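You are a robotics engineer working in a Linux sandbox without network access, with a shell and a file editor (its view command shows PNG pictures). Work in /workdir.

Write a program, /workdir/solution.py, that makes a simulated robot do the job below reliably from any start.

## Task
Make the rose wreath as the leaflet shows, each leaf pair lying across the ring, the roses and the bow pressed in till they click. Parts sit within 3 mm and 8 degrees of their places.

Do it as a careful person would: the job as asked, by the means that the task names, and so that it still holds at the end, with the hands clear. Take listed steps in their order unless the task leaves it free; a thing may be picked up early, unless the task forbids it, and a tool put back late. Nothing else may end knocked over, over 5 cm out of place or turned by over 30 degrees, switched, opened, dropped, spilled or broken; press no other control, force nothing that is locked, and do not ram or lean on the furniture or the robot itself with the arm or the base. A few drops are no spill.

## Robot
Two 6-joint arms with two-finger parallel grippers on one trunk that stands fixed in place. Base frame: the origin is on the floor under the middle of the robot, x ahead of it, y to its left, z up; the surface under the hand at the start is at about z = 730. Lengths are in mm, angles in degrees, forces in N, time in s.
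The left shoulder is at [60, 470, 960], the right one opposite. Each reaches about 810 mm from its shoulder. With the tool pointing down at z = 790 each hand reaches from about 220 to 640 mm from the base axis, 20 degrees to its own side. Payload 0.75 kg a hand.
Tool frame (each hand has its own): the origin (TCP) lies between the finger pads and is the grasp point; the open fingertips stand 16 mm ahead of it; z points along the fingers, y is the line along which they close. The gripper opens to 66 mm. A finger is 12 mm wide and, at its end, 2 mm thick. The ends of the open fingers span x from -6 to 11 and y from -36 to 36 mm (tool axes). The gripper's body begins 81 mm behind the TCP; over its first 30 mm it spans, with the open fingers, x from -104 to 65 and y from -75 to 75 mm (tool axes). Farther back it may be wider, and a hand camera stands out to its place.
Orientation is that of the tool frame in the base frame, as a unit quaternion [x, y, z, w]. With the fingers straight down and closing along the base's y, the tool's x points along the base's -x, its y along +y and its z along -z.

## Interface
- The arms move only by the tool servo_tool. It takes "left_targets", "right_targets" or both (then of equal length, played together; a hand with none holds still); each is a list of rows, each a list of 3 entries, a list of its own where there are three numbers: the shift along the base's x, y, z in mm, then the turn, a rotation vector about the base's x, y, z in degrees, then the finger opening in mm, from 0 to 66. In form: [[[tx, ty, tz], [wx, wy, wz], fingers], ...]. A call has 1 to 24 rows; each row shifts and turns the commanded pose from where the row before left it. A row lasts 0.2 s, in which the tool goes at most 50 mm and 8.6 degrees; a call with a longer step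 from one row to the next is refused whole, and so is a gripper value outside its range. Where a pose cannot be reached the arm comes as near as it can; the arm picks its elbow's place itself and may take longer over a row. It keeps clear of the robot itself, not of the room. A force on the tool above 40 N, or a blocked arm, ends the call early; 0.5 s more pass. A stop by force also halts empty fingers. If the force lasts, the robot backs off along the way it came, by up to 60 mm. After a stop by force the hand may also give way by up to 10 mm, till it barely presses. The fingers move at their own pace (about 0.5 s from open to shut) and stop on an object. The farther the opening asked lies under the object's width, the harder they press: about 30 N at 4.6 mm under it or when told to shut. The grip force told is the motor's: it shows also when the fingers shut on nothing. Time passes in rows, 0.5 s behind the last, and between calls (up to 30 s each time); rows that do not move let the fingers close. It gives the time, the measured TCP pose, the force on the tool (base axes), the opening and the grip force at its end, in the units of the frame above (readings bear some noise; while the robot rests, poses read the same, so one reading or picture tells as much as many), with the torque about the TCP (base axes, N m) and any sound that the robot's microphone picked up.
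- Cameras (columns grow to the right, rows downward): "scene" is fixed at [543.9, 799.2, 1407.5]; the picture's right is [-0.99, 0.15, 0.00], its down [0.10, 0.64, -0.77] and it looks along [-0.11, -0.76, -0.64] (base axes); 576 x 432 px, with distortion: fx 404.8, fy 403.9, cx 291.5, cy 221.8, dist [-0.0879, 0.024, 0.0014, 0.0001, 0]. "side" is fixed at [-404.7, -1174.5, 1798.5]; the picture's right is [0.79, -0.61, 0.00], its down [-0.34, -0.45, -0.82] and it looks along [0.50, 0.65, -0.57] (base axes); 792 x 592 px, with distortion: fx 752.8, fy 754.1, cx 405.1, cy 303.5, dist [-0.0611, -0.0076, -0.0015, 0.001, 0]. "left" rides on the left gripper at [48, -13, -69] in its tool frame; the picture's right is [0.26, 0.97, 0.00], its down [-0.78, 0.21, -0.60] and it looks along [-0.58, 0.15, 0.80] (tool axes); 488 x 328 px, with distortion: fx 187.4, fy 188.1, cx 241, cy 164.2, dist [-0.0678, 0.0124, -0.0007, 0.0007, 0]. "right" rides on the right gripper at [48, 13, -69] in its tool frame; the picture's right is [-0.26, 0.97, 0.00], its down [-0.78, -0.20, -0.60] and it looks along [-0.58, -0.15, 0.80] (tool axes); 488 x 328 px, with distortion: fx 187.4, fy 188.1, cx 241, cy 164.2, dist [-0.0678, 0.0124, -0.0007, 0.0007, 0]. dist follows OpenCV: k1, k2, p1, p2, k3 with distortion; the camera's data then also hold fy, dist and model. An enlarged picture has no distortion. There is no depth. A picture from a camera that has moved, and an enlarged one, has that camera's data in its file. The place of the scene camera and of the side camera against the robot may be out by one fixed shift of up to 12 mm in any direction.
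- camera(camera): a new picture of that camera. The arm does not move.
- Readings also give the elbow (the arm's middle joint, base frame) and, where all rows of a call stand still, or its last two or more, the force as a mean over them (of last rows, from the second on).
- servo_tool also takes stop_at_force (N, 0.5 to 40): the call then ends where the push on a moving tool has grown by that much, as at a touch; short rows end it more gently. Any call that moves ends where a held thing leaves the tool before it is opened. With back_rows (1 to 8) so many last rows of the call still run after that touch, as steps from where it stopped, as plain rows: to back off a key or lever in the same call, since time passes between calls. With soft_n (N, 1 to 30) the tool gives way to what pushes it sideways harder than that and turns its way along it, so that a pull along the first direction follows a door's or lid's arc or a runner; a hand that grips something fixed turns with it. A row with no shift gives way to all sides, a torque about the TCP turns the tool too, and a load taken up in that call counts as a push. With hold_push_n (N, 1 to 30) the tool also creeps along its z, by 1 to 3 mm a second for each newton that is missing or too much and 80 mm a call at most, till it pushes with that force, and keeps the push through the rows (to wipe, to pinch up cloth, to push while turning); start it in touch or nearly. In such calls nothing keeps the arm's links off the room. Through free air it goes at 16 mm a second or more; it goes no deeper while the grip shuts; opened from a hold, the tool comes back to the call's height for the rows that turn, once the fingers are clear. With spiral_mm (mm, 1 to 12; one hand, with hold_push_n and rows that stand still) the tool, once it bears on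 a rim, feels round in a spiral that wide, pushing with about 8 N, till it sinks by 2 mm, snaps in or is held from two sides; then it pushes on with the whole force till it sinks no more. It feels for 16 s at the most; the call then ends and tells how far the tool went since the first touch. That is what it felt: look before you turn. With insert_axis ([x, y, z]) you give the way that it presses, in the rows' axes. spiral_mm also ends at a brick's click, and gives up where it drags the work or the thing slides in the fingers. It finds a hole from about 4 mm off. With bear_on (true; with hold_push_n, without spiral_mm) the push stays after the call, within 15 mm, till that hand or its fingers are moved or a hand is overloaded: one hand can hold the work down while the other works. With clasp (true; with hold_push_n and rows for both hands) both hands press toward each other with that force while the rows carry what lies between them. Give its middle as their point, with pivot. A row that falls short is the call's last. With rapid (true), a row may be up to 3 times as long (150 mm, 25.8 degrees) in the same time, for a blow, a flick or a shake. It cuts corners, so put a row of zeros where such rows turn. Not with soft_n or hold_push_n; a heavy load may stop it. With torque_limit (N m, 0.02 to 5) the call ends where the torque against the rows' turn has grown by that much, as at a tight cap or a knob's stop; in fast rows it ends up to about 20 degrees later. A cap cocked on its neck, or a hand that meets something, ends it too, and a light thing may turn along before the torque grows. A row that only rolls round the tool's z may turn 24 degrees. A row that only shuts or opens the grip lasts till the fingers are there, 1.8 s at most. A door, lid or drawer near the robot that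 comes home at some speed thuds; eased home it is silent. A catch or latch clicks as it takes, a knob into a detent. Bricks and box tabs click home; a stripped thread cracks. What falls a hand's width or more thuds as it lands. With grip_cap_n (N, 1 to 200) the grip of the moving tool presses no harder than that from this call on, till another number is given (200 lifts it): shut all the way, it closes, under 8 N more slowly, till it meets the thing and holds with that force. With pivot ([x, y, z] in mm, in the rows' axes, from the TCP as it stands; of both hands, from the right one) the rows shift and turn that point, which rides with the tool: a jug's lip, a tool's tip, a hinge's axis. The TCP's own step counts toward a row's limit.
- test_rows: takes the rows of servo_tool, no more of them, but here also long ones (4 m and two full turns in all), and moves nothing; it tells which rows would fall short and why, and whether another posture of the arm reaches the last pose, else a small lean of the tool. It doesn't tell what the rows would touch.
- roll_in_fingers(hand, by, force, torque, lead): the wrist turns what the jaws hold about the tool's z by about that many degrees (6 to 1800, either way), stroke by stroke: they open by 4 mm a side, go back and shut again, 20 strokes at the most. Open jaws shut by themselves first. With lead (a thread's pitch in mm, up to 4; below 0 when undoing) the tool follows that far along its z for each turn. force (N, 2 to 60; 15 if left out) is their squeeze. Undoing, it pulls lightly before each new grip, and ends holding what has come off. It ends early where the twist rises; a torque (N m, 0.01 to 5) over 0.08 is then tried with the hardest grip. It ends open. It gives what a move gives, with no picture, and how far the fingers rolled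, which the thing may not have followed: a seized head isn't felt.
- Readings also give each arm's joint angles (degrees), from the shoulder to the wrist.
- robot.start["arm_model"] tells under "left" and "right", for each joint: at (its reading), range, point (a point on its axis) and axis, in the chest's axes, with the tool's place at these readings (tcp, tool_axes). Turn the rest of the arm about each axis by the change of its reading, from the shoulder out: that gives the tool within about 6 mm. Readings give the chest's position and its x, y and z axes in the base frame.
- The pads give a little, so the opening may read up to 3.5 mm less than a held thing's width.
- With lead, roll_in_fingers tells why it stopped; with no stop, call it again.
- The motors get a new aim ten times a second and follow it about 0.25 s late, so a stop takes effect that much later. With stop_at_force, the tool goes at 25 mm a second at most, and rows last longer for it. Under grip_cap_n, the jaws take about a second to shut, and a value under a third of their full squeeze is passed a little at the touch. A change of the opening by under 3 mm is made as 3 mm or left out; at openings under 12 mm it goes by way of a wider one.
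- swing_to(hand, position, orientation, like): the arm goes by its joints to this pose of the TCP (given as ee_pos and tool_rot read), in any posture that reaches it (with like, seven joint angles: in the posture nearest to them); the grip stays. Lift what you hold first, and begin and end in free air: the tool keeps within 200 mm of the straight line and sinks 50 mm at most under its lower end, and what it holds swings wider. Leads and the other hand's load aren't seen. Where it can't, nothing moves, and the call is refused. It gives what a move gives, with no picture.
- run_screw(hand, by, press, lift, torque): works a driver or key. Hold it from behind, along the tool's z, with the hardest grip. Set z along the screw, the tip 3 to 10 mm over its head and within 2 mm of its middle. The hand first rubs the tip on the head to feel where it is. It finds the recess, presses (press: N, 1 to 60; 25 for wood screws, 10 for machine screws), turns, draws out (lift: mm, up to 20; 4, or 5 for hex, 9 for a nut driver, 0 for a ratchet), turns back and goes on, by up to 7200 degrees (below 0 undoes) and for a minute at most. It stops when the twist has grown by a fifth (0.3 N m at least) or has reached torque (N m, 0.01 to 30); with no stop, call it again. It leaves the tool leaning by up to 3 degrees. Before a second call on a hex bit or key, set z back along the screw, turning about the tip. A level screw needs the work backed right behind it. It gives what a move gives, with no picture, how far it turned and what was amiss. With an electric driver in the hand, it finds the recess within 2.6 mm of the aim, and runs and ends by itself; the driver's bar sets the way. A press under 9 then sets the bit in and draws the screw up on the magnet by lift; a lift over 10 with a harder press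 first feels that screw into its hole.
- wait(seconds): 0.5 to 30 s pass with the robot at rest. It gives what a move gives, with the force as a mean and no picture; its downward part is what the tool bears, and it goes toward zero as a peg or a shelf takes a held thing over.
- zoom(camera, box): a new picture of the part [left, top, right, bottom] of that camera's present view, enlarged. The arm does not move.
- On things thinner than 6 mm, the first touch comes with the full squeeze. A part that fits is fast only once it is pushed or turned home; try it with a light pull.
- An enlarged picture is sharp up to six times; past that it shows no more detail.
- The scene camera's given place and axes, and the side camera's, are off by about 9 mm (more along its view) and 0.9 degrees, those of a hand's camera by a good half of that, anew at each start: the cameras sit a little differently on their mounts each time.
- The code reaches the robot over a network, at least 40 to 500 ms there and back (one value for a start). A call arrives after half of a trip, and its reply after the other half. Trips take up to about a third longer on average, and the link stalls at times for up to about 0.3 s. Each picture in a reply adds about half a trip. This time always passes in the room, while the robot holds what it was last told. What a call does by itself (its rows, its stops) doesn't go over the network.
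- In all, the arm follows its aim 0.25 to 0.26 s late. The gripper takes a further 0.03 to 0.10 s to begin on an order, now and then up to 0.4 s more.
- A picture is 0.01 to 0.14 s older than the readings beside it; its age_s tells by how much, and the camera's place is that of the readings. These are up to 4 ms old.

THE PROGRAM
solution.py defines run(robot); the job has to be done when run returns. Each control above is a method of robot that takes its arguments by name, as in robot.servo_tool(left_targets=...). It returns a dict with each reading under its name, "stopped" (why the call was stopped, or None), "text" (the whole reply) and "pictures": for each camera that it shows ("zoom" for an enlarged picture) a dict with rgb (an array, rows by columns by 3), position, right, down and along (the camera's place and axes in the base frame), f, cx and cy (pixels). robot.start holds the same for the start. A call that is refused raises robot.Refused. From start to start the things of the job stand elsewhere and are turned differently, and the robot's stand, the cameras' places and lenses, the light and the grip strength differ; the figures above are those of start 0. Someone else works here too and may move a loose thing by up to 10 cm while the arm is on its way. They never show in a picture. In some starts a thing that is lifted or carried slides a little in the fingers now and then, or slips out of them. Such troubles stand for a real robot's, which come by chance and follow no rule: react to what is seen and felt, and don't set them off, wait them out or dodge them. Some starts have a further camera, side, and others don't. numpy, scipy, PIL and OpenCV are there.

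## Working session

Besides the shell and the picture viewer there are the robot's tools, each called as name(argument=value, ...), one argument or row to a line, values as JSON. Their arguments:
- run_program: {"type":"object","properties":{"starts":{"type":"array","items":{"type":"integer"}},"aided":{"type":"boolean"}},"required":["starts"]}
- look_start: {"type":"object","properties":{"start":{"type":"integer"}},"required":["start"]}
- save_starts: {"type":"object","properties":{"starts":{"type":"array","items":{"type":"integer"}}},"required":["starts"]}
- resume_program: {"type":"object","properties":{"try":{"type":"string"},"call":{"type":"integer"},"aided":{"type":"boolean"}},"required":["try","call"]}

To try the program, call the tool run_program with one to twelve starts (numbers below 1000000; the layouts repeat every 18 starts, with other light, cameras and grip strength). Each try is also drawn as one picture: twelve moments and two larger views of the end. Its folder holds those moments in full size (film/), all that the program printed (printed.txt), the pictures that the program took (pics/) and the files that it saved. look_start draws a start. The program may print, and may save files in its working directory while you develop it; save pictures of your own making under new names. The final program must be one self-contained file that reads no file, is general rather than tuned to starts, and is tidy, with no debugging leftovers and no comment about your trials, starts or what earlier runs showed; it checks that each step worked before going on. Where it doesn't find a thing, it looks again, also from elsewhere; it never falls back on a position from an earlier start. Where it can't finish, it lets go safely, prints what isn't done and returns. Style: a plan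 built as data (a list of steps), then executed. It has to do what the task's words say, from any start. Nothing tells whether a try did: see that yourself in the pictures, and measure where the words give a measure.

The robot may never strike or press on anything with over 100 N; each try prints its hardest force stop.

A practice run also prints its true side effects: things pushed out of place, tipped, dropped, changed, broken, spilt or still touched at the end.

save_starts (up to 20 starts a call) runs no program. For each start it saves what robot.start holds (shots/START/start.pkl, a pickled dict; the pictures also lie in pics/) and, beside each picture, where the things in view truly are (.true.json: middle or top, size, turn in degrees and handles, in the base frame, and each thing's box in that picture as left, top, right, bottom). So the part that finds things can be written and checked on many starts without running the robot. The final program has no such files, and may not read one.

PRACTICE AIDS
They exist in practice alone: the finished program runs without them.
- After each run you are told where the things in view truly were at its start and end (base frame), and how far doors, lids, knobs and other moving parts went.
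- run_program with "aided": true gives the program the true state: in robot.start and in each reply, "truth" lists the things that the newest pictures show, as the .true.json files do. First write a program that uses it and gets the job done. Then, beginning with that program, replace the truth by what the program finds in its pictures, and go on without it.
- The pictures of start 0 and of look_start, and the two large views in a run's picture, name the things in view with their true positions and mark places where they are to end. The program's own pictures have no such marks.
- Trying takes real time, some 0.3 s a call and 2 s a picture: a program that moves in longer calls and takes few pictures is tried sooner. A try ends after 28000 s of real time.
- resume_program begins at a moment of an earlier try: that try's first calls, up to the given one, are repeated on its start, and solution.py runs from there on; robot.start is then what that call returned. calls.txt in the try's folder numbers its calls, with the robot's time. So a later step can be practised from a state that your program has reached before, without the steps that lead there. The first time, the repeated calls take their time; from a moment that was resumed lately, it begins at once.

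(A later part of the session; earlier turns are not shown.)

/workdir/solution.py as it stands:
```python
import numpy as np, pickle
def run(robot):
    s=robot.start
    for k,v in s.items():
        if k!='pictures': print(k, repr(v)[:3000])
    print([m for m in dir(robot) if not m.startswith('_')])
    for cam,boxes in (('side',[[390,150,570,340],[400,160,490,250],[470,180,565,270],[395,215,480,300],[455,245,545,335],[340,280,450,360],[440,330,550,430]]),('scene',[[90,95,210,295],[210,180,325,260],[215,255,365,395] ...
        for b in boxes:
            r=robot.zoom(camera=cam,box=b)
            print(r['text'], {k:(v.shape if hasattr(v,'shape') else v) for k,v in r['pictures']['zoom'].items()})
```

View /workdir/pics/all0.png

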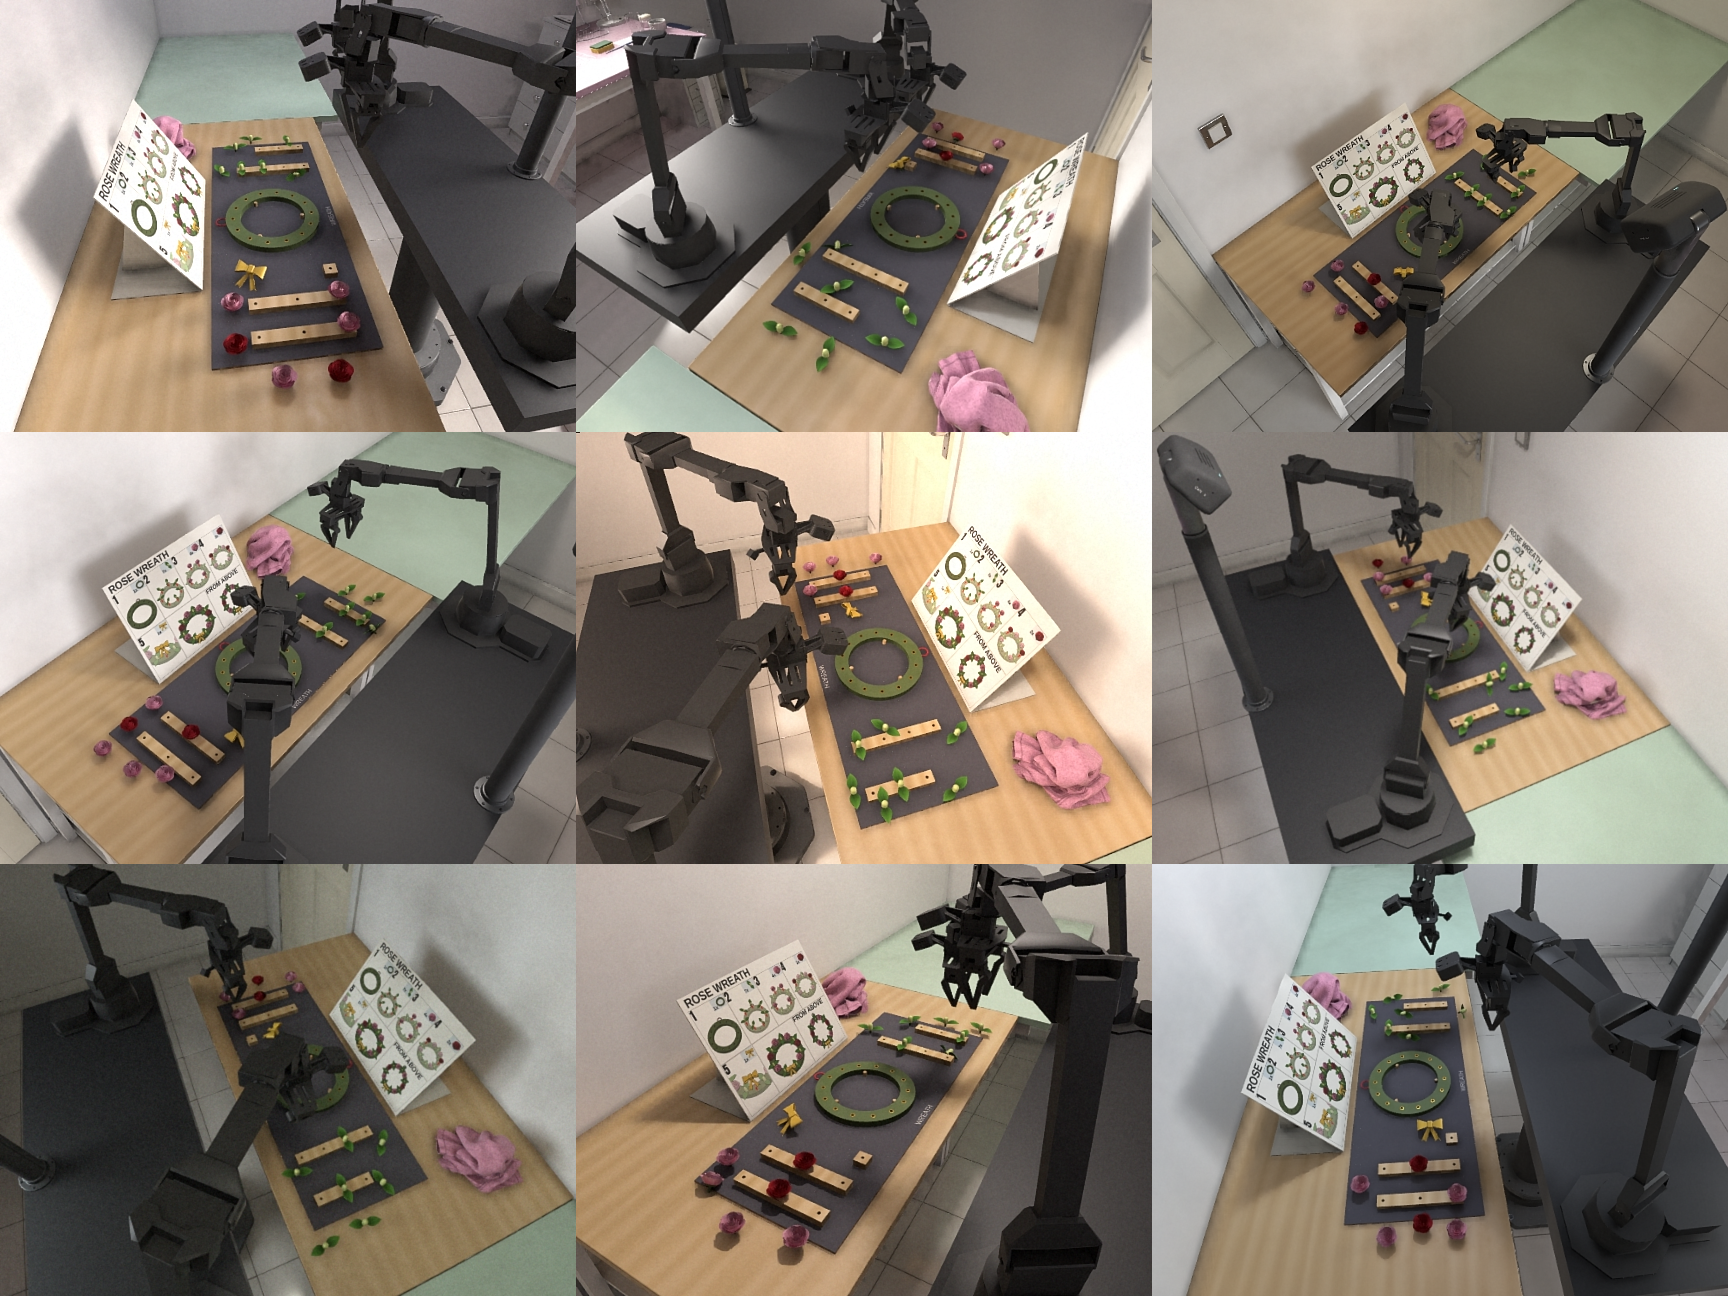

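View /workdir/pics/all1.png

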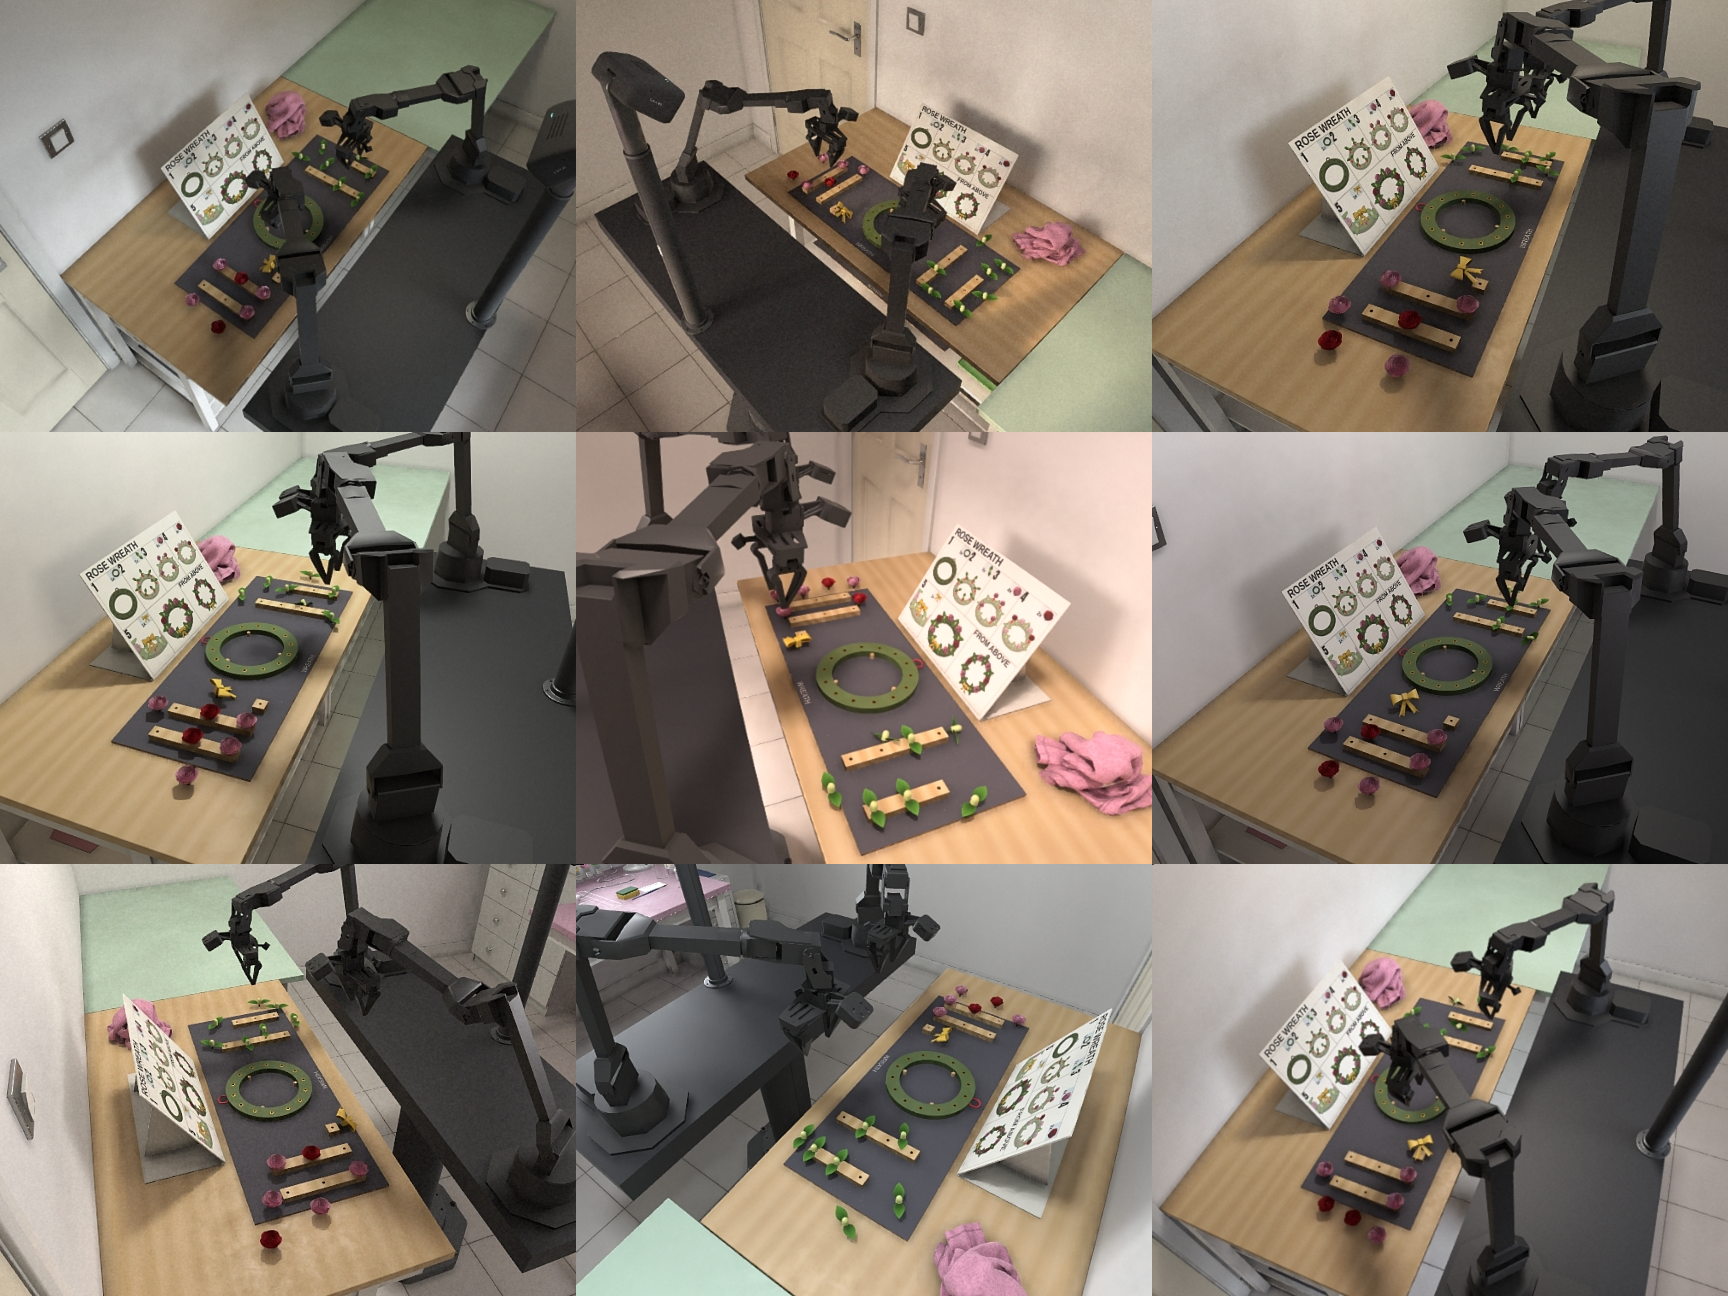

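```bash
mkdir -p /workdir/dev; cd /workdir; cat > dev/xbase.py <<'E'
import numpy as np, pickle, time
from scipy.spatial.transform import Rotation as Rot
DOWN=np.diag([-1.,1,-1])
def Rz(d): return Rot.from_euler('z',d,degrees=True).as_matrix()
def Ry(d): return Rot.from_euler('y',d,degrees=True).as_matrix()
def Rx(d): return Rot.from_euler('x',d,degrees=True).as_matrix()
class X:
    def __init__(s,robot):
        s.robot=robot; s.last=dict(robot.start); s.log=[]
        s.cmd={h:s.pose(h) for h in ('left','right')}
        s.g={h:s.last[h+'_grip_width'] for h in ('left','right')}
    def pose(s,h): return np.array(s.last[h+'_ee_pos'],float), Rot.from_quat(s.last[h+'_tool_rot']).as_matrix()
    def call(s,name,**k):
        t=time.time()
        r=getattr(s.robot,name)(**k)
        s.last.update({a:b for a,b in r.items() if a!='pictures'})
        s.log.append((name,k,dict(r),dict(s.last),time.time()-t))
        return r
    def go(s,h,p,R=None,g=None,step=40,hold=0,**kw):
        p0,R0=s.cmd[h]; p=np.array(p,float)
        if R is None: R=R0
        if g is not None: s.g[h]=g
        w=Rot.from_matrix(R@R0.T).as_rotvec(degrees=True); d=p-p0
        n=max(1,int(np.ceil(max(np.linalg.norm(d)/step,np.linalg.norm(w)/8))))
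        rows=[[list(d/n),list(w/n),s.g[h]]]*n+[[[0,0,0],[0,0,0],s.g[h]]]*hold
        while rows:
            r=s.call('servo_tool',**{h+'_targets':rows[:24]},**kw); rows=rows[24:]
        s.cmd[h]=(p,R)
        q,Q=s.pose(h)
        print(h,'t',r['time_s'],'cmd',p.round(1),'err',(q-p).round(1),Rot.from_matrix(Q@R.T).as_rotvec(degrees=True).round(1),'F',r[h+'_ft_force'],'g',r[h+'_grip_width'],r['stopped'],list(r['pictures']),'%.1fs'%s.log[-1][-1])
        return r
    def zoom(s,h,box): return s.call('zoom',camera=h,box=[int(round(v)) for v in box])
    def cam(s,h): return s.call('camera',camera=h)
    def save(s): pickle.dump((dict(s.robot.start),s.log),open('log.pkl','wb'))
E
cat dev/xbase.py > solution.py; cat >> solution.py <<'E'
def run(robot):
    import os; print(os.getcwd(), os.cpu_count())
    x=X(robot)
    r=x.go('left',[330,330,950],DOWN); print(r['text'])
    r=x.go('right',[440,-20,900],DOWN); print(r['text'])
    r=x.cam('right'); print(r['text'], r.keys())
    x.zoom('right',[120,20,360,182])
    for d in ([1,0,0],[1,0,0],[1,0,0],[1,0,0],[-1,0,0],[-1,0,0],[-1,0,0],[-1,0,0],[0,2,0],[0,2,0],[0,-2,0],[0,-2,0],[0,0,-2],[0,0,-2],[0,0,2],[0,0,2],[0,0,0]):
        x.go('right',x.cmd['right'][0]+d)
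    x.go('right',[440,-20,820]); x.cam('right')
    x.go('right',[548,-360,840]); x.cam('right')
    x.go('right',[548,-360,800]); x.cam('right'); x.zoom('right',[160,60,320,168])
    x.go('right',[548,-360,800],g=20); x.cam('right');
    x.go('right',[548,-360,800],g=0); x.cam('right');x.zoom('right',[160,100,320,208])
    x.go('right',[381,-189,820],g=66); x.cam('right');x.zoom('right',[160,40,320,148])
    x.go('left',[499,444,820]); x.cam('left');x.zoom('left',[160,40,320,148])
    x.go('left',[541,198,820]); x.cam('left');x.zoom('left',[160,40,320,148])
    print([(l[0],round(l[-1],1)) for l in x.log])
    x.save()
E
```

```text
(no output)
```

run_program(
  starts=[0],
  aided=true,
)

```text
start 0: the program ran to its end; ended at 30 s after 42 calls; force stops 0; side effects: none; picture: runs/003_start0/film.png
truly, at the start (base frame, mm): leaf pair middle [381.0, -189.0, 745.0], turned 33.0 degrees; leaf pair middle [593.0, -223.0, 752.0], turned 122.0 degrees; leaf pair middle [473.0, -225.0, 755.0], turned -90.0 degrees; leaf pair middle [535.0, -225.0, 755.0], turned -90.0 degrees; leaf pair middle [378.0, -376.0, 752.0], turned 96.0 degrees; leaf pair middle [496.0, -418.0, 746.0], turned -13.0 degrees; leaf pair middle [548.0, -360.0, 752.0], turned 12.0 degrees; ribbon bow middle [541.0, 198.0, 747.0], turned 152.0 degrees; pink rose middle [364.0, 355.0, 759.0], turned -90.0 degrees; red rose middle [578.0, 372.0, 756.0], turned -16.0 degrees; pink rose middle [499.0, 444.0, 750.0], turned -116.0 degrees; pink rose middle [364.0, 275.0, 759.0], turned -90.0 degrees; red rose middle [401.0, 448.0, 750.0], turned 36.0 degrees; pink rose middle [578.0, 276.0, 756.0], turned 130.0 degrees; wreath ring middle [483.0, 0.0, 744.0], turned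 -90.0 degrees; wreath project board middle [464.0, 0.0, 741.0], turned -90.0 degrees
truly, at the end (base frame, mm): leaf pair middle [381.0, -189.0, 745.0], turned 33.0 degrees; leaf pair middle [593.0, -223.0, 752.0], turned 122.0 degrees; leaf pair middle [473.0, -225.0, 755.0], turned -90.0 degrees; leaf pair middle [535.0, -225.0, 755.0], turned -90.0 degrees; leaf pair middle [378.0, -376.0, 752.0], turned 96.0 degrees; leaf pair middle [496.0, -418.0, 746.0], turned -13.0 degrees; leaf pair middle [548.0, -360.0, 752.0], turned 12.0 degrees; ribbon bow middle [541.0, 198.0, 747.0], turned 152.0 degrees; pink rose middle [364.0, 355.0, 759.0], turned -90.0 degrees; red rose middle [578.0, 372.0, 756.0], turned -16.0 degrees; pink rose middle [499.0, 444.0, 750.0], turned -116.0 degrees; pink rose middle [364.0, 275.0, 759.0], turned -90.0 degrees; red rose middle [401.0, 448.0, 750.0], turned 36.0 degrees; pink rose middle [578.0, 276.0, 756.0], turned 130.0 degrees; wreath ring middle [483.0, 0.0, 744.0], turned -90.0 degrees; wreath project board middle [464.0, 0.0, 741.0], turned -90.0 degrees
t 12.5 cmd [440. -18. 900.] err [ -1.4  -3.6 -15.5] [-1.   1.1  0.1] F [4.5, 5.2, -1.4] g 66.0 None [] 0.2s
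right t 13.2 cmd [440. -20. 900.] err [ -1.9  -2.3 -13.3] [-0.6  0.8  0.1] F [5.8, 6.4, -0.6] g 66.0 None [] 0.3s
right t 14.0 cmd [440. -20. 898.] err [ -2.6  -3.  -15.8] [-1.   1.1  0.1] F [6.8, 7.5, -0.3] g 66.0 None [] 0.3s
right t 14.7 cmd [440. -20. 896.] err [ -2.6  -2.8 -15. ] [-0.9  1.1  0.1] F [6.6, 7.4, 0.1] g 66.0 None [] 0.3s
right t 15.5 cmd [440. -20. 898.] err [ -2.3  -2.9 -11. ] [-0.7  0.9  0.1] F [-2.5, -3.0, -1.4] g 66.0 None [] 0.3s
right t 16.3 cmd [440. -20. 900.] err [-2.2 -2.4 -6.1] [-0.3  0.6  0.1] F [-4.2, -4.2, -0.6] g 66.0 None [] 0.3s
right t 17.0 cmd [440. -20. 900.] err [-2.2 -2.4 -5.9] [-0.3  0.6  0.1] F [-3.7, -4.6, -0.2] g 66.0 None [] 0.4s
right t 18.0 cmd [440. -20. 820.] err [-2.5 -2.6 -8.2] [-0.3  0.6  0.1] F [4.9, 6.4, -1.7] g 66.0 None [] 0.3s
right t 20.4 cmd [ 548. -360.  840.] err [ -7.3  -2.8 -11.2] [ 0.3  1.9 -0.2] F [1.4, 0.5, -2.5] g 66.0 None [] 0.8s
right t 21.2 cmd [ 548. -360.  800.] err [-1.8 -1.4  5.2] [ 0.8  0.2 -0.3] F [0.6, 0.6, 1.3] g 66.0 None [] 0.3s
right t 22.6 cmd [ 548. -360.  800.] err [-2.5 -1.1  1.9] [ 0.9  0.1 -0.1] F [0.4, 0.0, 1.1] g 20.0 None [] 0.3s
right t 23.6 cmd [ 548. -360.  800.] err [-3.4 -0.8  2. ] [ 1.   0.3 -0.2] F [-1.4, 0.3, 0.3] g 0.0 None [] 0.3s
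right t 25.5 cmd [ 381. -189.  820.] err [-3.1 -3.4 -4. ] [0.2 0.8 0.3] F [3.3, 3.4, -2.0] g 66.0 None [] 0.7s
left t 27.6 cmd [499. 444. 820.] err [-7.  -1.2  2.6] [-0.6  0.5 -0.1] F [-3.9, 0.6, 1.0] g 66.0 None [] 0.6s
left t 29.8 cmd [541. 198. 820.] err [-6.8  4.  -2.1] [-0.2  0.3 -0.3] F [-6.9, 3.8, 1.2] g 66.0 None [] 0.6s
[('servo_tool', 0.6), ('servo_tool', 0.6), ('camera', 0.4), ('zoom', 0.3), ('servo_tool', 0.3), ('servo_tool', 0.2), ('servo_tool', 0.4), ('servo_tool', 0.2), ('servo_tool', 0.2), ('servo_tool', 0.2), ('servo_tool', 0.3), ('servo_tool', 0.2), ('servo_tool', 0.2), ('servo_tool', 0.4), ('servo_tool', 0.2), ('servo_tool', 0.3), ('servo_tool', 0.3), ('servo_tool', 0.3), ('servo_tool', 0.3), ('servo_tool', 0.3), ('servo_tool', 0.4), ('servo_tool', 0.3), ('camera', 1.6), ('servo_tool', 0.8), ('camera', 0.4), ('servo_tool', 0.3), ('camera', 0.3), ('zoom', 0.5), ('servo_tool', 0.3), ('camera', 0.3), ('servo_tool', 0.3), ('camera', 0.3), ('zoom', 0.3), ('servo_tool', 0.7), ('camera', 0.3), ('zoom', 0.3), ('servo_tool', 0.6), ('camera', 0.5), ('zoom', 0.3), ('servo_tool', 0.6), ('camera', 0.3), ('zoom', 0.3)]
```

```bash
cd /workdir; d=$(ls -d runs/* | tail -1); echo $d; ls $d $d/pics; cat $d/printed.txt
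```

```text
runs/003_start0
runs/003_start0:
calls.txt
film
film.png
log.pkl
pics
printed.txt
solution.py

runs/003_start0/pics:
000_left.json
000_left.png
000_right.json
000_right.png
000_scene.json
000_scene.png
000_side.json
000_side.png
003_right.json
003_right.png
004_zoom.json
004_zoom.png
026_right.json
026_right.png
028_right.json
028_right.png
030_right.json
030_right.png
032_zoom.json
032_zoom.png
034_right.json
034_right.png
036_right.json
036_right.png
037_zoom.json
037_zoom.png
039_right.json
039_right.png
040_zoom.json
040_zoom.png
043_left.json
043_left.png
044_zoom.json
044_zoom.png
046_left.json
046_left.png
047_zoom.json
047_zoom.png
/workdir/runs/003_start0 2
left t 1.8 cmd [330. 330. 950.] err [ 0.  -2.3  2.4] [-0.2  0.2  0. ] F [3.3, -1.6, 0.2] g 66.0 None [] 0.6s
time_s: 1.8
left_ee_pos: [330.0, 327.7, 952.4]
left_tool_rot: [0.0, 1.0, -0.002, -0.002]
left_ft_force: [3.3, -1.6, 0.2]
left_wrist_torque: [-0.02, 0.0, 0.04]
left_grip_width: 66.0
left_gripper_force: 0.0
left_joint angles: [27.6, -6.1, 0.0, 118.1, 0.3, 68.1, 27.4]
left_elbow: [84.1, 457.0, 1265.1]
right_ee_pos: [276.5, -84.1, 1054.8]
right_tool_rot: [-0.004, 1.0, -0.007, -0.004]
right_ft_force: [1.2, 3.0, 2.6]
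right_wrist_torque: [-0.09, 0.01, 0.0]
right_grip_width: 66.0
right_gripper_force: 0.1
right_joint angles: [60.7, 17.5, 0.0, 67.4, 0.1, 96.0, 60.2]
right_elbow: [132.0, -342.0, 1227.9]
left joints allow a turn about the tool's z of: [200.0, -140.0]
chest position: [-0.0, 0.1, 960.0]
chest axes: [[1.0, 0.0, 0.0], [0.0, 1.0, 0.0], [0.0, 0.0, 1.0]]
right t 3.6 cmd [440. -20. 900.] err [-2.  -0.2 -1.3] [-0.3  0.5 -0.1] F [-3.4, -2.4, 0.1] g 66.0 None [] 0.6s
time_s: 3.6
left_ee_pos: [329.6, 327.9, 951.9]
left_tool_rot: [0.001, 1.0, -0.002, -0.002]
left_ft_force: [3.1, -3.0, 0.2]
left_wrist_torque: [0.05, 0.04, 0.02]
left_grip_width: 66.0
left_gripper_force: 0.1
left_joint angles: [27.6, -6.1, 0.0, 118.3, 0.3, 68.0, 27.3]
left_elbow: [84.1, 457.0, 1265.1]
right_ee_pos: [438.0, -20.2, 898.7]
right_tool_rot: [0.001, 1.0, -0.003, -0.004]
right_ft_force: [-3.4, -2.4, 0.1]
right_wrist_torque: [-0.04, 0.05, -0.04]
right_grip_width: 66.0
right_gripper_force: 0.0
right_joint angles: [49.9, 63.3, 0.0, 15.8, 0.2, 101.5, 50.0]
right_elbow: [250.0, -243.9, 1041.9]
right joints allow a turn about the tool's z of: [120.0, -220.0]
chest position: [-0.0, 0.1, 960.0]
chest axes: [[1.0, 0.0, 0.0], [0.0, 1.0, 0.0], [0.0, 0.0, 1.0]]
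taken dict_keys(['stopped', 'text', 'taken', 'truth', 'pictures'])
right t 4.8 cmd [441. -20. 900.] err [-2.5  0.8 -4.1] [-0.3  0.5  0.1] F [-0.7, 0.3, 1.3] g 66.0 None [] 0.3s
right t 5.5 cmd [442. -20. 900.] err [-3.5  0.8 -6.4] [-0.3  0.6  0.1] F [-0.4, 1.1, -0.3] g 66.0 None [] 0.2s
right t 6.3 cmd [443. -20. 900.] err [-4.1  0.7 -7.6] [-0.5  0.6  0.1] F [0.7, 0.2, -0.5] g 66.0 None [] 0.4s
right t 7.0 cmd [444. -20. 900.] err [ -4.3  -0.4 -11.5] [-0.6  0.8  0.1] F [-0.4, -0.2, -1.5] g 66.0 None [] 0.2s
right t 7.8 cmd [443. -20. 900.] err [ -3.2  -0.5 -11.5] [-0.6  0.8  0.1] F [0.0, 1.1, -1.3] g 66.0 None [] 0.2s
right t 8.6 cmd [442. -20. 900.] err [ -2.8  -1.4 -11.2] [-0.9  1.   0.1] F [-0.6, -0.2, -0.8] g 66.0 None [] 0.2s
right t 9.4 cmd [441. -20. 900.] err [ -3.5  -3.2 -19. ] [-1.3  1.4  0.1] F [4.1, 6.0, -1.8] g 66.0 None [] 0.3s
right t 10.2 cmd [440. -20. 900.] err [ -3.   -4.  -18.6] [-1.5  1.6  0.1] F [1.2, 2.3, -1.6] g 66.0 None [] 0.2s
right t 10.9 cmd [440. -18. 900.] err [-1.  -3.8 -5.8] [-0.5  0.6  0.1] F [-2.7, -4.0, -0.6] g 66.0 None [] 0.2s
right t 11.7 cmd [440. -16. 900.] err [ 0.  -4.3 -2. ] [0.  0.3 0.1] F [-2.2, -2.2, -0.5] g 66.0 None [] 0.4s
right t 12.5 cmd [440. -18. 900.] err [ -1.4  -3.6 -15.5] [-1.   1.1  0.1] F [4.5, 5.2, -1.4] g 66.0 None [] 0.2s
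right t 13.2 cmd [440. -20. 900.] err [ -1.9  -2.3 -13.3] [-0.6  0.8  0.1] F [5.8, 6.4, -0.6] g 66.0 None [] 0.3s
right t 14.0 cmd [440. -20. 898.] err [ -2.6  -3.  -15.8] [-1.   1.1  0.1] F [6.8, 7.5, -0.3] g 66.0 None [] 0.3s
right t 14.7 cmd [440. -20. 896.] err [ -2.6  -2.8 -15. ] [-0.9  1.1  0.1] F [6.6, 7.4, 0.1] g 66.0 None [] 0.3s
right t 15.5 cmd [440. -20. 898.] err [ -2.3  -2.9 -11. ] [-0.7  0.9  0.1] F [-2.5, -3.0, -1.4] g 66.0 None [] 0.3s
right t 16.3 cmd [440. -20. 900.] err [-2.2 -2.4 -6.1] [-0.3  0.6  0.1] F [-4.2, -4.2, -0.6] g 66.0 None [] 0.3s
right t 17.0 cmd [440. -20. 900.] err [-2.2 -2.4 -5.9] [-0.3  0.6  0.1] F [-3.7, -4.6, -0.2] g 66.0 None [] 0.4s
right t 18.0 cmd [440. -20. 820.] err [-2.5 -2.6 -8.2] [-0.3  0.6  0.1] F [4.9, 6.4, -1.7] g 66.0 None [] 0.3s
right t 20.4 cmd [ 548. -360.  840.] err [ -7.3  -2.8 -11.2] [ 0.3  1.9 -0.2] F [1.4, 0.5, -2.5] g 66.0 None [] 0.8s
right t 21.2 cmd [ 548. -360.  800.] err [-1.8 -1.4  5.2] [ 0.8  0.2 -0.3] F [0.6, 0.6, 1.3] g 66.0 None [] 0.3s
right t 22.6 cmd [ 548. -360.  800.] err [-2.5 -1.1  1.9] [ 0.9  0.1 -0.1] F [0.4, 0.0, 1.1] g 20.0 None [] 0.3s
right t 23.6 cmd [ 548. -360.  800.] err [-3.4 -0.8  2. ] [ 1.   0.3 -0.2] F [-1.4, 0.3, 0.3] g 0.0 None [] 0.3s
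right t 25.5 cmd [ 381. -189.  820.] err [-3.1 -3.4 -4. ] [0.2 0.8 0.3] F [3.3, 3.4, -2.0] g 66.0 None [] 0.7s
left t 27.6 cmd [499. 444. 820.] err [-7.  -1.2  2.6] [-0.6  0.5 -0.1] F [-3.9, 0.6, 1.0] g 66.0 None [] 0.6s
left t 29.8 cmd [541. 198. 820.] err [-6.8  4.  -2.1] [-0.2  0.3 -0.3] F [-6.9, 3.8, 1.2] g 66.0 None [] 0.6s
[('servo_tool', 0.6), ('servo_tool', 0.6), ('camera', 0.4), ('zoom', 0.3), ('servo_tool', 0.3), ('servo_tool', 0.2), ('servo_tool', 0.4), ('servo_tool', 0.2), ('servo_tool', 0.2), ('servo_tool', 0.2), ('servo_tool', 0.3), ('servo_tool', 0.2), ('servo_tool', 0.2), ('servo_tool', 0.4), ('servo_tool', 0.2), ('servo_tool', 0.3), ('servo_tool', 0.3), ('servo_tool', 0.3), ('servo_tool', 0.3), ('servo_tool', 0.3), ('servo_tool', 0.4), ('servo_tool', 0.3), ('camera', 1.6), ('servo_tool', 0.8), ('camera', 0.4), ('servo_tool', 0.3), ('camera', 0.3), ('zoom', 0.5), ('servo_tool', 0.3), ('camera', 0.3), ('servo_tool', 0.3), ('camera', 0.3), ('zoom', 0.3), ('servo_tool', 0.7), ('camera', 0.3), ('zoom', 0.3), ('servo_tool', 0.6), ('camera', 0.5), ('zoom', 0.3), ('servo_tool', 0.6), ('camera', 0.3), ('zoom', 0.3)]
```

```bash
cd /workdir; cat > dev/mont.py <<'E'
import sys,cv2,numpy as np
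def mont(files,out,cols=3,scale=1.0):
    ims=[]
    for f in files:
        im=cv2.imread(f) if isinstance(f,str) else f
        if scale!=1: im=cv2.resize(im,None,fx=scale,fy=scale,interpolation=cv2.INTER_AREA if scale<1 else cv2.INTER_CUBIC)
        im=im.copy()
        if isinstance(f,str): cv2.putText(im,f.split('/')[-1][:-4],(3,14),0,0.5,(0,255,255),1)
        ims.append(im)
    h=max(i.shape[0] for i in ims); w=max(i.shape[1] for i in ims)
    rows=(len(ims)+cols-1)//cols
    M=np.zeros((rows*h,cols*w,3),np.uint8)
    for k,im in enumerate(ims):
        M[k//cols*h:k//cols*h+im.shape[0],k%cols*w:k%cols*w+im.shape[1]]=im
    cv2.imwrite(out,M)
if __name__=='__main__':
    mont(sys.argv[4:],sys.argv[1],int(sys.argv[2]),float(sys.argv[3]))
E
python3 dev/mont.py pics/m.png 3 1 $(ls runs/003_start0/pics/*.png | grep -v 000_)
python3 - <<'E'
import pickle,numpy as np
st,log=pickle.load(open('/workdir/runs/003_start0/log.pkl','rb'))
for n,k,r,last,t in log:
    if n=='servo_tool': print(r['time_s'],r['right_joint angles'],r['right_ee_pos'])
print(st['arm_model'])
E
```

```text
1.8 [60.7, 17.5, 0.0, 67.4, 0.1, 96.0, 60.2] [276.5, -84.1, 1054.8]
3.6 [49.9, 63.3, 0.0, 15.8, 0.2, 101.5, 50.0] [438.0, -20.2, 898.7]
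4.8 [49.9, 65.4, 0.0, 12.2, 0.2, 103.0, 49.8] [438.5, -19.2, 895.9]
5.5 [49.9, 65.6, 0.0, 12.2, 0.2, 102.9, 49.8] [438.5, -19.2, 893.6]
6.3 [49.9, 65.8, 0.0, 12.1, 0.2, 102.9, 49.8] [438.9, -19.3, 892.4]
7.0 [49.7, 66.3, 0.0, 11.8, 0.2, 103.0, 49.6] [439.7, -20.4, 888.5]
7.8 [49.7, 66.2, 0.0, 12.1, 0.3, 102.8, 49.6] [439.8, -20.5, 888.5]
8.6 [49.7, 65.6, 0.0, 13.0, 0.3, 102.7, 49.6] [439.2, -21.4, 888.8]
9.4 [49.7, 63.1, 0.0, 19.7, 0.3, 99.2, 49.6] [437.5, -23.2, 881.0]
10.2 [49.7, 62.4, 0.0, 21.0, 0.3, 98.8, 49.6] [437.0, -24.0, 881.4]
10.9 [49.7, 61.9, 0.0, 19.4, 0.3, 99.4, 49.6] [439.0, -21.8, 894.2]
11.7 [49.7, 63.7, 0.0, 15.2, 0.3, 101.4, 49.6] [440.0, -20.3, 898.0]
12.5 [49.7, 63.5, 0.0, 18.1, 0.3, 99.8, 49.6] [438.6, -21.6, 884.5]
13.2 [49.7, 61.2, 0.0, 22.3, 0.3, 97.6, 49.6] [438.1, -22.3, 886.7]
14.0 [49.7, 61.2, 0.0, 23.2, 0.3, 97.2, 49.6] [437.4, -23.0, 882.2]
14.7 [49.7, 61.2, 0.0, 23.4, 0.3, 96.8, 49.6] [437.4, -22.8, 881.0]
15.5 [49.7, 60.9, 0.0, 22.8, 0.3, 97.5, 49.6] [437.7, -22.9, 887.0]
16.3 [49.7, 60.7, 0.0, 21.9, 0.3, 98.1, 49.6] [437.8, -22.4, 893.9]
17.0 [49.7, 60.7, 0.0, 21.9, 0.3, 98.1, 49.6] [437.8, -22.4, 894.1]
18.0 [49.8, 60.8, 0.0, 37.4, 0.3, 82.5, 49.6] [437.5, -22.6, 811.8]
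20.4 [12.3, 37.6, 0.0, 78.8, 0.8, 65.5, 12.1] [540.7, -362.8, 828.8]
21.2 [12.3, 39.7, 0.0, 79.9, 0.9, 60.5, 12.0] [546.2, -361.4, 805.2]
22.6 [12.3, 39.8, 0.0, 80.4, 1.0, 59.8, 11.8] [545.5, -361.1, 801.9]
23.6 [12.3, 39.8, 0.0, 80.4, 1.2, 60.0, 11.8] [544.6, -360.8, 802.0]
25.5 [40.8, 26.6, 0.0, 101.6, 1.0, 52.3, 39.7] [377.9, -192.4, 816.0]
27.6 [40.8, 26.6, 0.0, 101.6, 0.9, 52.2, 39.8] [378.0, -192.6, 816.1]
29.8 [40.8, 26.6, 0.0, 101.7, 0.9, 52.2, 39.8] [377.9, -192.7, 816.3]
{'left': {'at': [50.97, 12.41, 0.0, 75.43, 0.06, 93.45, 50.79], 'range': [[-175.0, 175.0], [-104.0, 70.0], [0.0, 0.0], [2.0, 178.0], [-175.0, 175.0], [-105.0, 126.0], [-175.0, 175.0]], 'point': [[60.0, 470.0, -48.0], [60.0, 470.0, 0.0], [60.0, 470.0, 0.0], [137.2, 374.7, 280.2], [263.1, 219.5, 287.7], [326.0, 141.8, 291.5], [324.4, 143.6, 186.8]], 'axis': [[0.0, 0.0, -1.0], [0.7768, 0.6297, 0.0], [0.0, 0.0, 0.0], [0.7768, 0.6297, 0.0], [-0.6293, 0.7763, -0.0377], [0.7769, 0.6297, -0.0011], [0.0149, -0.0167, 0.9997]], 'slides': [False, False, False, False, False, False, False], 'tcp': [323.1, 145.2, 91.8], 'tool_axes': [[-0.9999, 0.0023, 0.0142], [0.0025, 0.9999, 0.0167], [-0.0141, 0.0167, -0.9998]]}, 'right': {'at': [60.69, 17.53, 0.0, 67.38, 0.07, 96.3, 60.22], 'range': [[-175.0, 175.0], [-104.0, 70.0], [0.0, 0.0], [2.0, 178.0], [-175.0, 175.0], [-105.0, 126.0], [-175.0, 175.0]], 'point': [[60.0, -470.0, -48.1], [60.0, -470.0, 0.0], [60.0, -470.0, 0.0], [132.0, -341.7, 268.1], [229.5, -168.0, 285.9], [278.3, -81.1, 294.8], [277.1, -83.0, 190.1]], 'axis': [[0.0, 0.0, 1.0], [-0.872, 0.4895, 0.0], [0.0, 0.0, 0.0], [-0.872, 0.4895, 0.0], [0.4876, 0.8686, 0.0888], [-0.8721, 0.4894, 0.0012], [-0.0113, -0.0177, -0.9998]], 'slides': [False, False, False, False, False, False, False], 'tcp': [276.1, -84.7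, 95.1], 'tool_axes': [[-0.9999, -0.0075, 0.0106], [-0.0077, 0.9998, -0.0176], [-0.0105, -0.0177, -0.9998]]}}
```

View /workdir/pics/m.png

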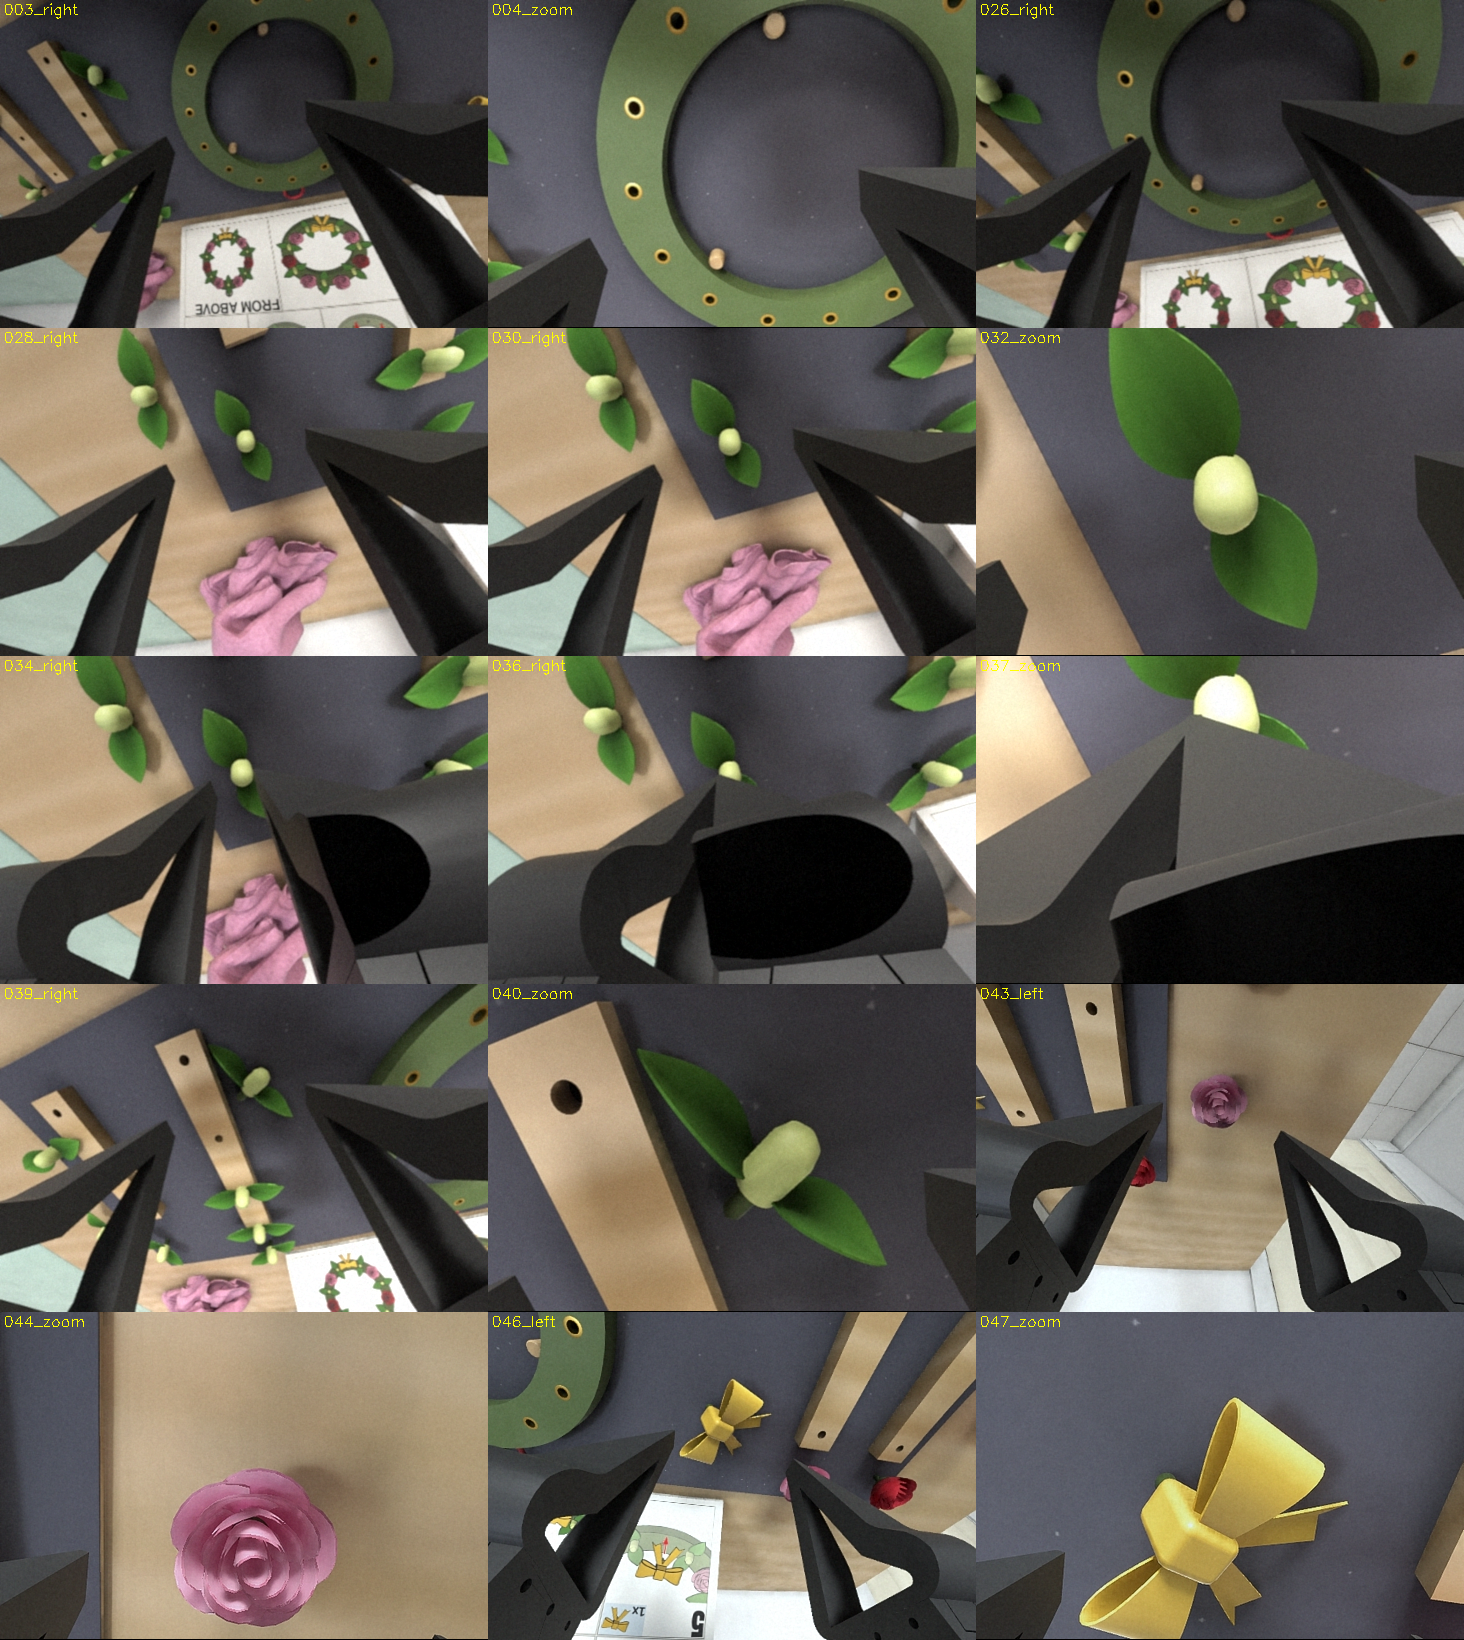

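```bash
cd /workdir; cat > dev/kin.py <<'E'
SH={'left':np.array([60.,470,960]),'right':np.array([60.,-470,960])}
L1,L2,L3=305.94,300.,199.8
def fk(h,q):
    A=Rz(q[0]); R1=A@Ry(q[1]); R2=R1@Ry(q[2]); R=R2@Rz(q[3])@Ry(q[4])@Rz(q[5])
    return SH[h]+L1*R1[:,2]+L2*R2[:,2]+L3*R[:,2],R
def ik(h,p,R):
    w=p-L3*R[:,2]-SH[h]; a=np.degrees(np.arctan2(w[1],w[0])); r=np.hypot(w[0],w[1]); d=np.linalg.norm(w)
    c=(d*d-L1*L1-L2*L2)/(2*L1*L2)
    if abs(c)>1: return None
    e=np.arccos(c); s=np.degrees(np.arctan2(r,w[2])-np.arctan2(L2*np.sin(e),L1+L2*c)); e=np.degrees(e)
    M=(Rz(a)@Ry(s+e)).T@R
    z=Rot.from_matrix(M).as_euler('ZYZ',degrees=True)
    return np.array([a,s,e,*z])
E
cat dev/xbase.py dev/kin.py > dev/t.py; cat >> dev/t.py <<'E'
st,log=pickle.load(open('/workdir/runs/003_start0/log.pkl','rb'))
for n,k,r,last,t in log[-24:]:
    if n=='servo_tool':
      for h in ('left','right'):
        q=ik(h,np.array(r[h+'_ee_pos']),Rot.from_quat(r[h+'_tool_rot']).as_matrix())
        print(h,r[h+'_joint angles'],(q-[0,11.31,-11.31,0,0,0]).round(2))
E
python3 dev/t.py
cat dev/xbase.py dev/kin.py > solution.py; cat >> solution.py <<'E'
def run(robot):
    x=X(robot)
    x.go('left',[330,330,950],DOWN)
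    h='right'
    R=Rz(50)@Ry(-25)@DOWN
    x.go(h,[450,0,850],R)
    q0=ik(h,*x.cmd[h]); print(q0)
    for k in range(4):
        x.call('wait',seconds=2); print('wait',(ik(h,*x.pose(h))-q0).round(2))
    for j in range(6):
        q=q0.copy(); out=[]
        for d in [0.2]*6+[-0.2]*12+[0.2]*6:
            q[j]+=d*(1 if j<3 else 2)
            x.go(h,*fk(h,q))
            print('J',j,round(q[j]-q0[j],2),(ik(h,*x.pose(h))-q0).round(2))
    x.save()
E
```

```text
left [27.5, -6.3, 0.0, 118.5, 0.3, 67.9, 27.3] [-27.51  -6.4  118.59  -0.33  67.9  -27.27]
right [49.7, 60.9, 0.0, 22.8, 0.3, 97.5, 49.6] [49.72 60.64 23.24  0.26 97.24 49.64]
left [27.5, -6.3, 0.0, 118.5, 0.3, 67.9, 27.3] [-27.51  -6.4  118.59  -0.33  67.9  -27.27]
right [49.7, 60.7, 0.0, 21.9, 0.3, 98.1, 49.6] [49.76 60.23 22.71  0.22 97.69 49.67]
left [27.5, -6.3, 0.0, 118.5, 0.3, 67.9, 27.3] [-27.49  -6.41 118.6   -0.33  67.9  -27.25]
right [49.7, 60.7, 0.0, 21.9, 0.3, 98.1, 49.6] [49.76 60.26 22.63  0.22 97.75 49.67]
left [27.5, -6.3, 0.0, 118.5, 0.3, 67.9, 27.3] [-27.5   -6.42 118.62  -0.33  67.9  -27.26]
right [49.8, 60.8, 0.0, 37.4, 0.3, 82.5, 49.6] [49.77 60.57 37.78  0.22 82.28 49.63]
left [27.5, -6.3, 0.0, 118.5, 0.3, 67.9, 27.3] [-27.48  -6.43 118.63  -0.33  67.9  -27.36]
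right [12.3, 37.6, 0.0, 78.8, 0.8, 65.5, 12.1] [12.27 37.45 78.9   0.83 65.47 12.14]
left [27.5, -6.3, 0.0, 118.5, 0.3, 67.9, 27.3] [-27.48  -6.43 118.63  -0.33  67.9  -27.36]
right [12.3, 39.7, 0.0, 79.9, 0.9, 60.5, 12.0] [12.26 39.58 79.98  0.96 60.49 12.13]
left [27.5, -6.3, 0.0, 118.5, 0.3, 67.9, 27.3] [-27.48  -6.46 118.65  -0.33  67.9  -27.35]
right [12.3, 39.8, 0.0, 80.4, 1.0, 59.8, 11.8] [12.27 39.72 80.44  1.06 59.76 11.85]
left [27.5, -6.4, 0.0, 118.6, 0.3, 67.9, 27.2] [-27.48  -6.46 118.64  -0.33  67.92 -27.35]
right [12.3, 39.8, 0.0, 80.4, 1.2, 60.0, 11.8] [12.26 39.69 80.47  1.25 59.95 11.87]
left [27.5, -6.4, 0.0, 118.6, 0.3, 67.9, 27.2] [-27.48  -6.46 118.64  -0.33  67.92 -27.35]
right [40.8, 26.6, 0.0, 101.6, 1.0, 52.3, 39.7] [ 40.8   26.6  101.63   0.88  52.24  39.91]
left [3.3, 27.5, 0.0, 98.4, 0.8, 54.6, 2.7] [-3.33 27.45 98.52 -0.74 54.46 -2.78]
right [40.8, 26.6, 0.0, 101.6, 0.9, 52.2, 39.8] [ 40.76  26.49 101.79   0.9   52.02  39.75]
left [29.3, 48.0, 0.0, 61.3, 0.5, 71.0, 28.8] [-29.34  47.74  61.66  -0.39  70.79 -28.87]
right [40.8, 26.6, 0.0, 101.7, 0.9, 52.2, 39.8] [ 40.76  26.45 101.82   0.9   52.04  39.75]
```

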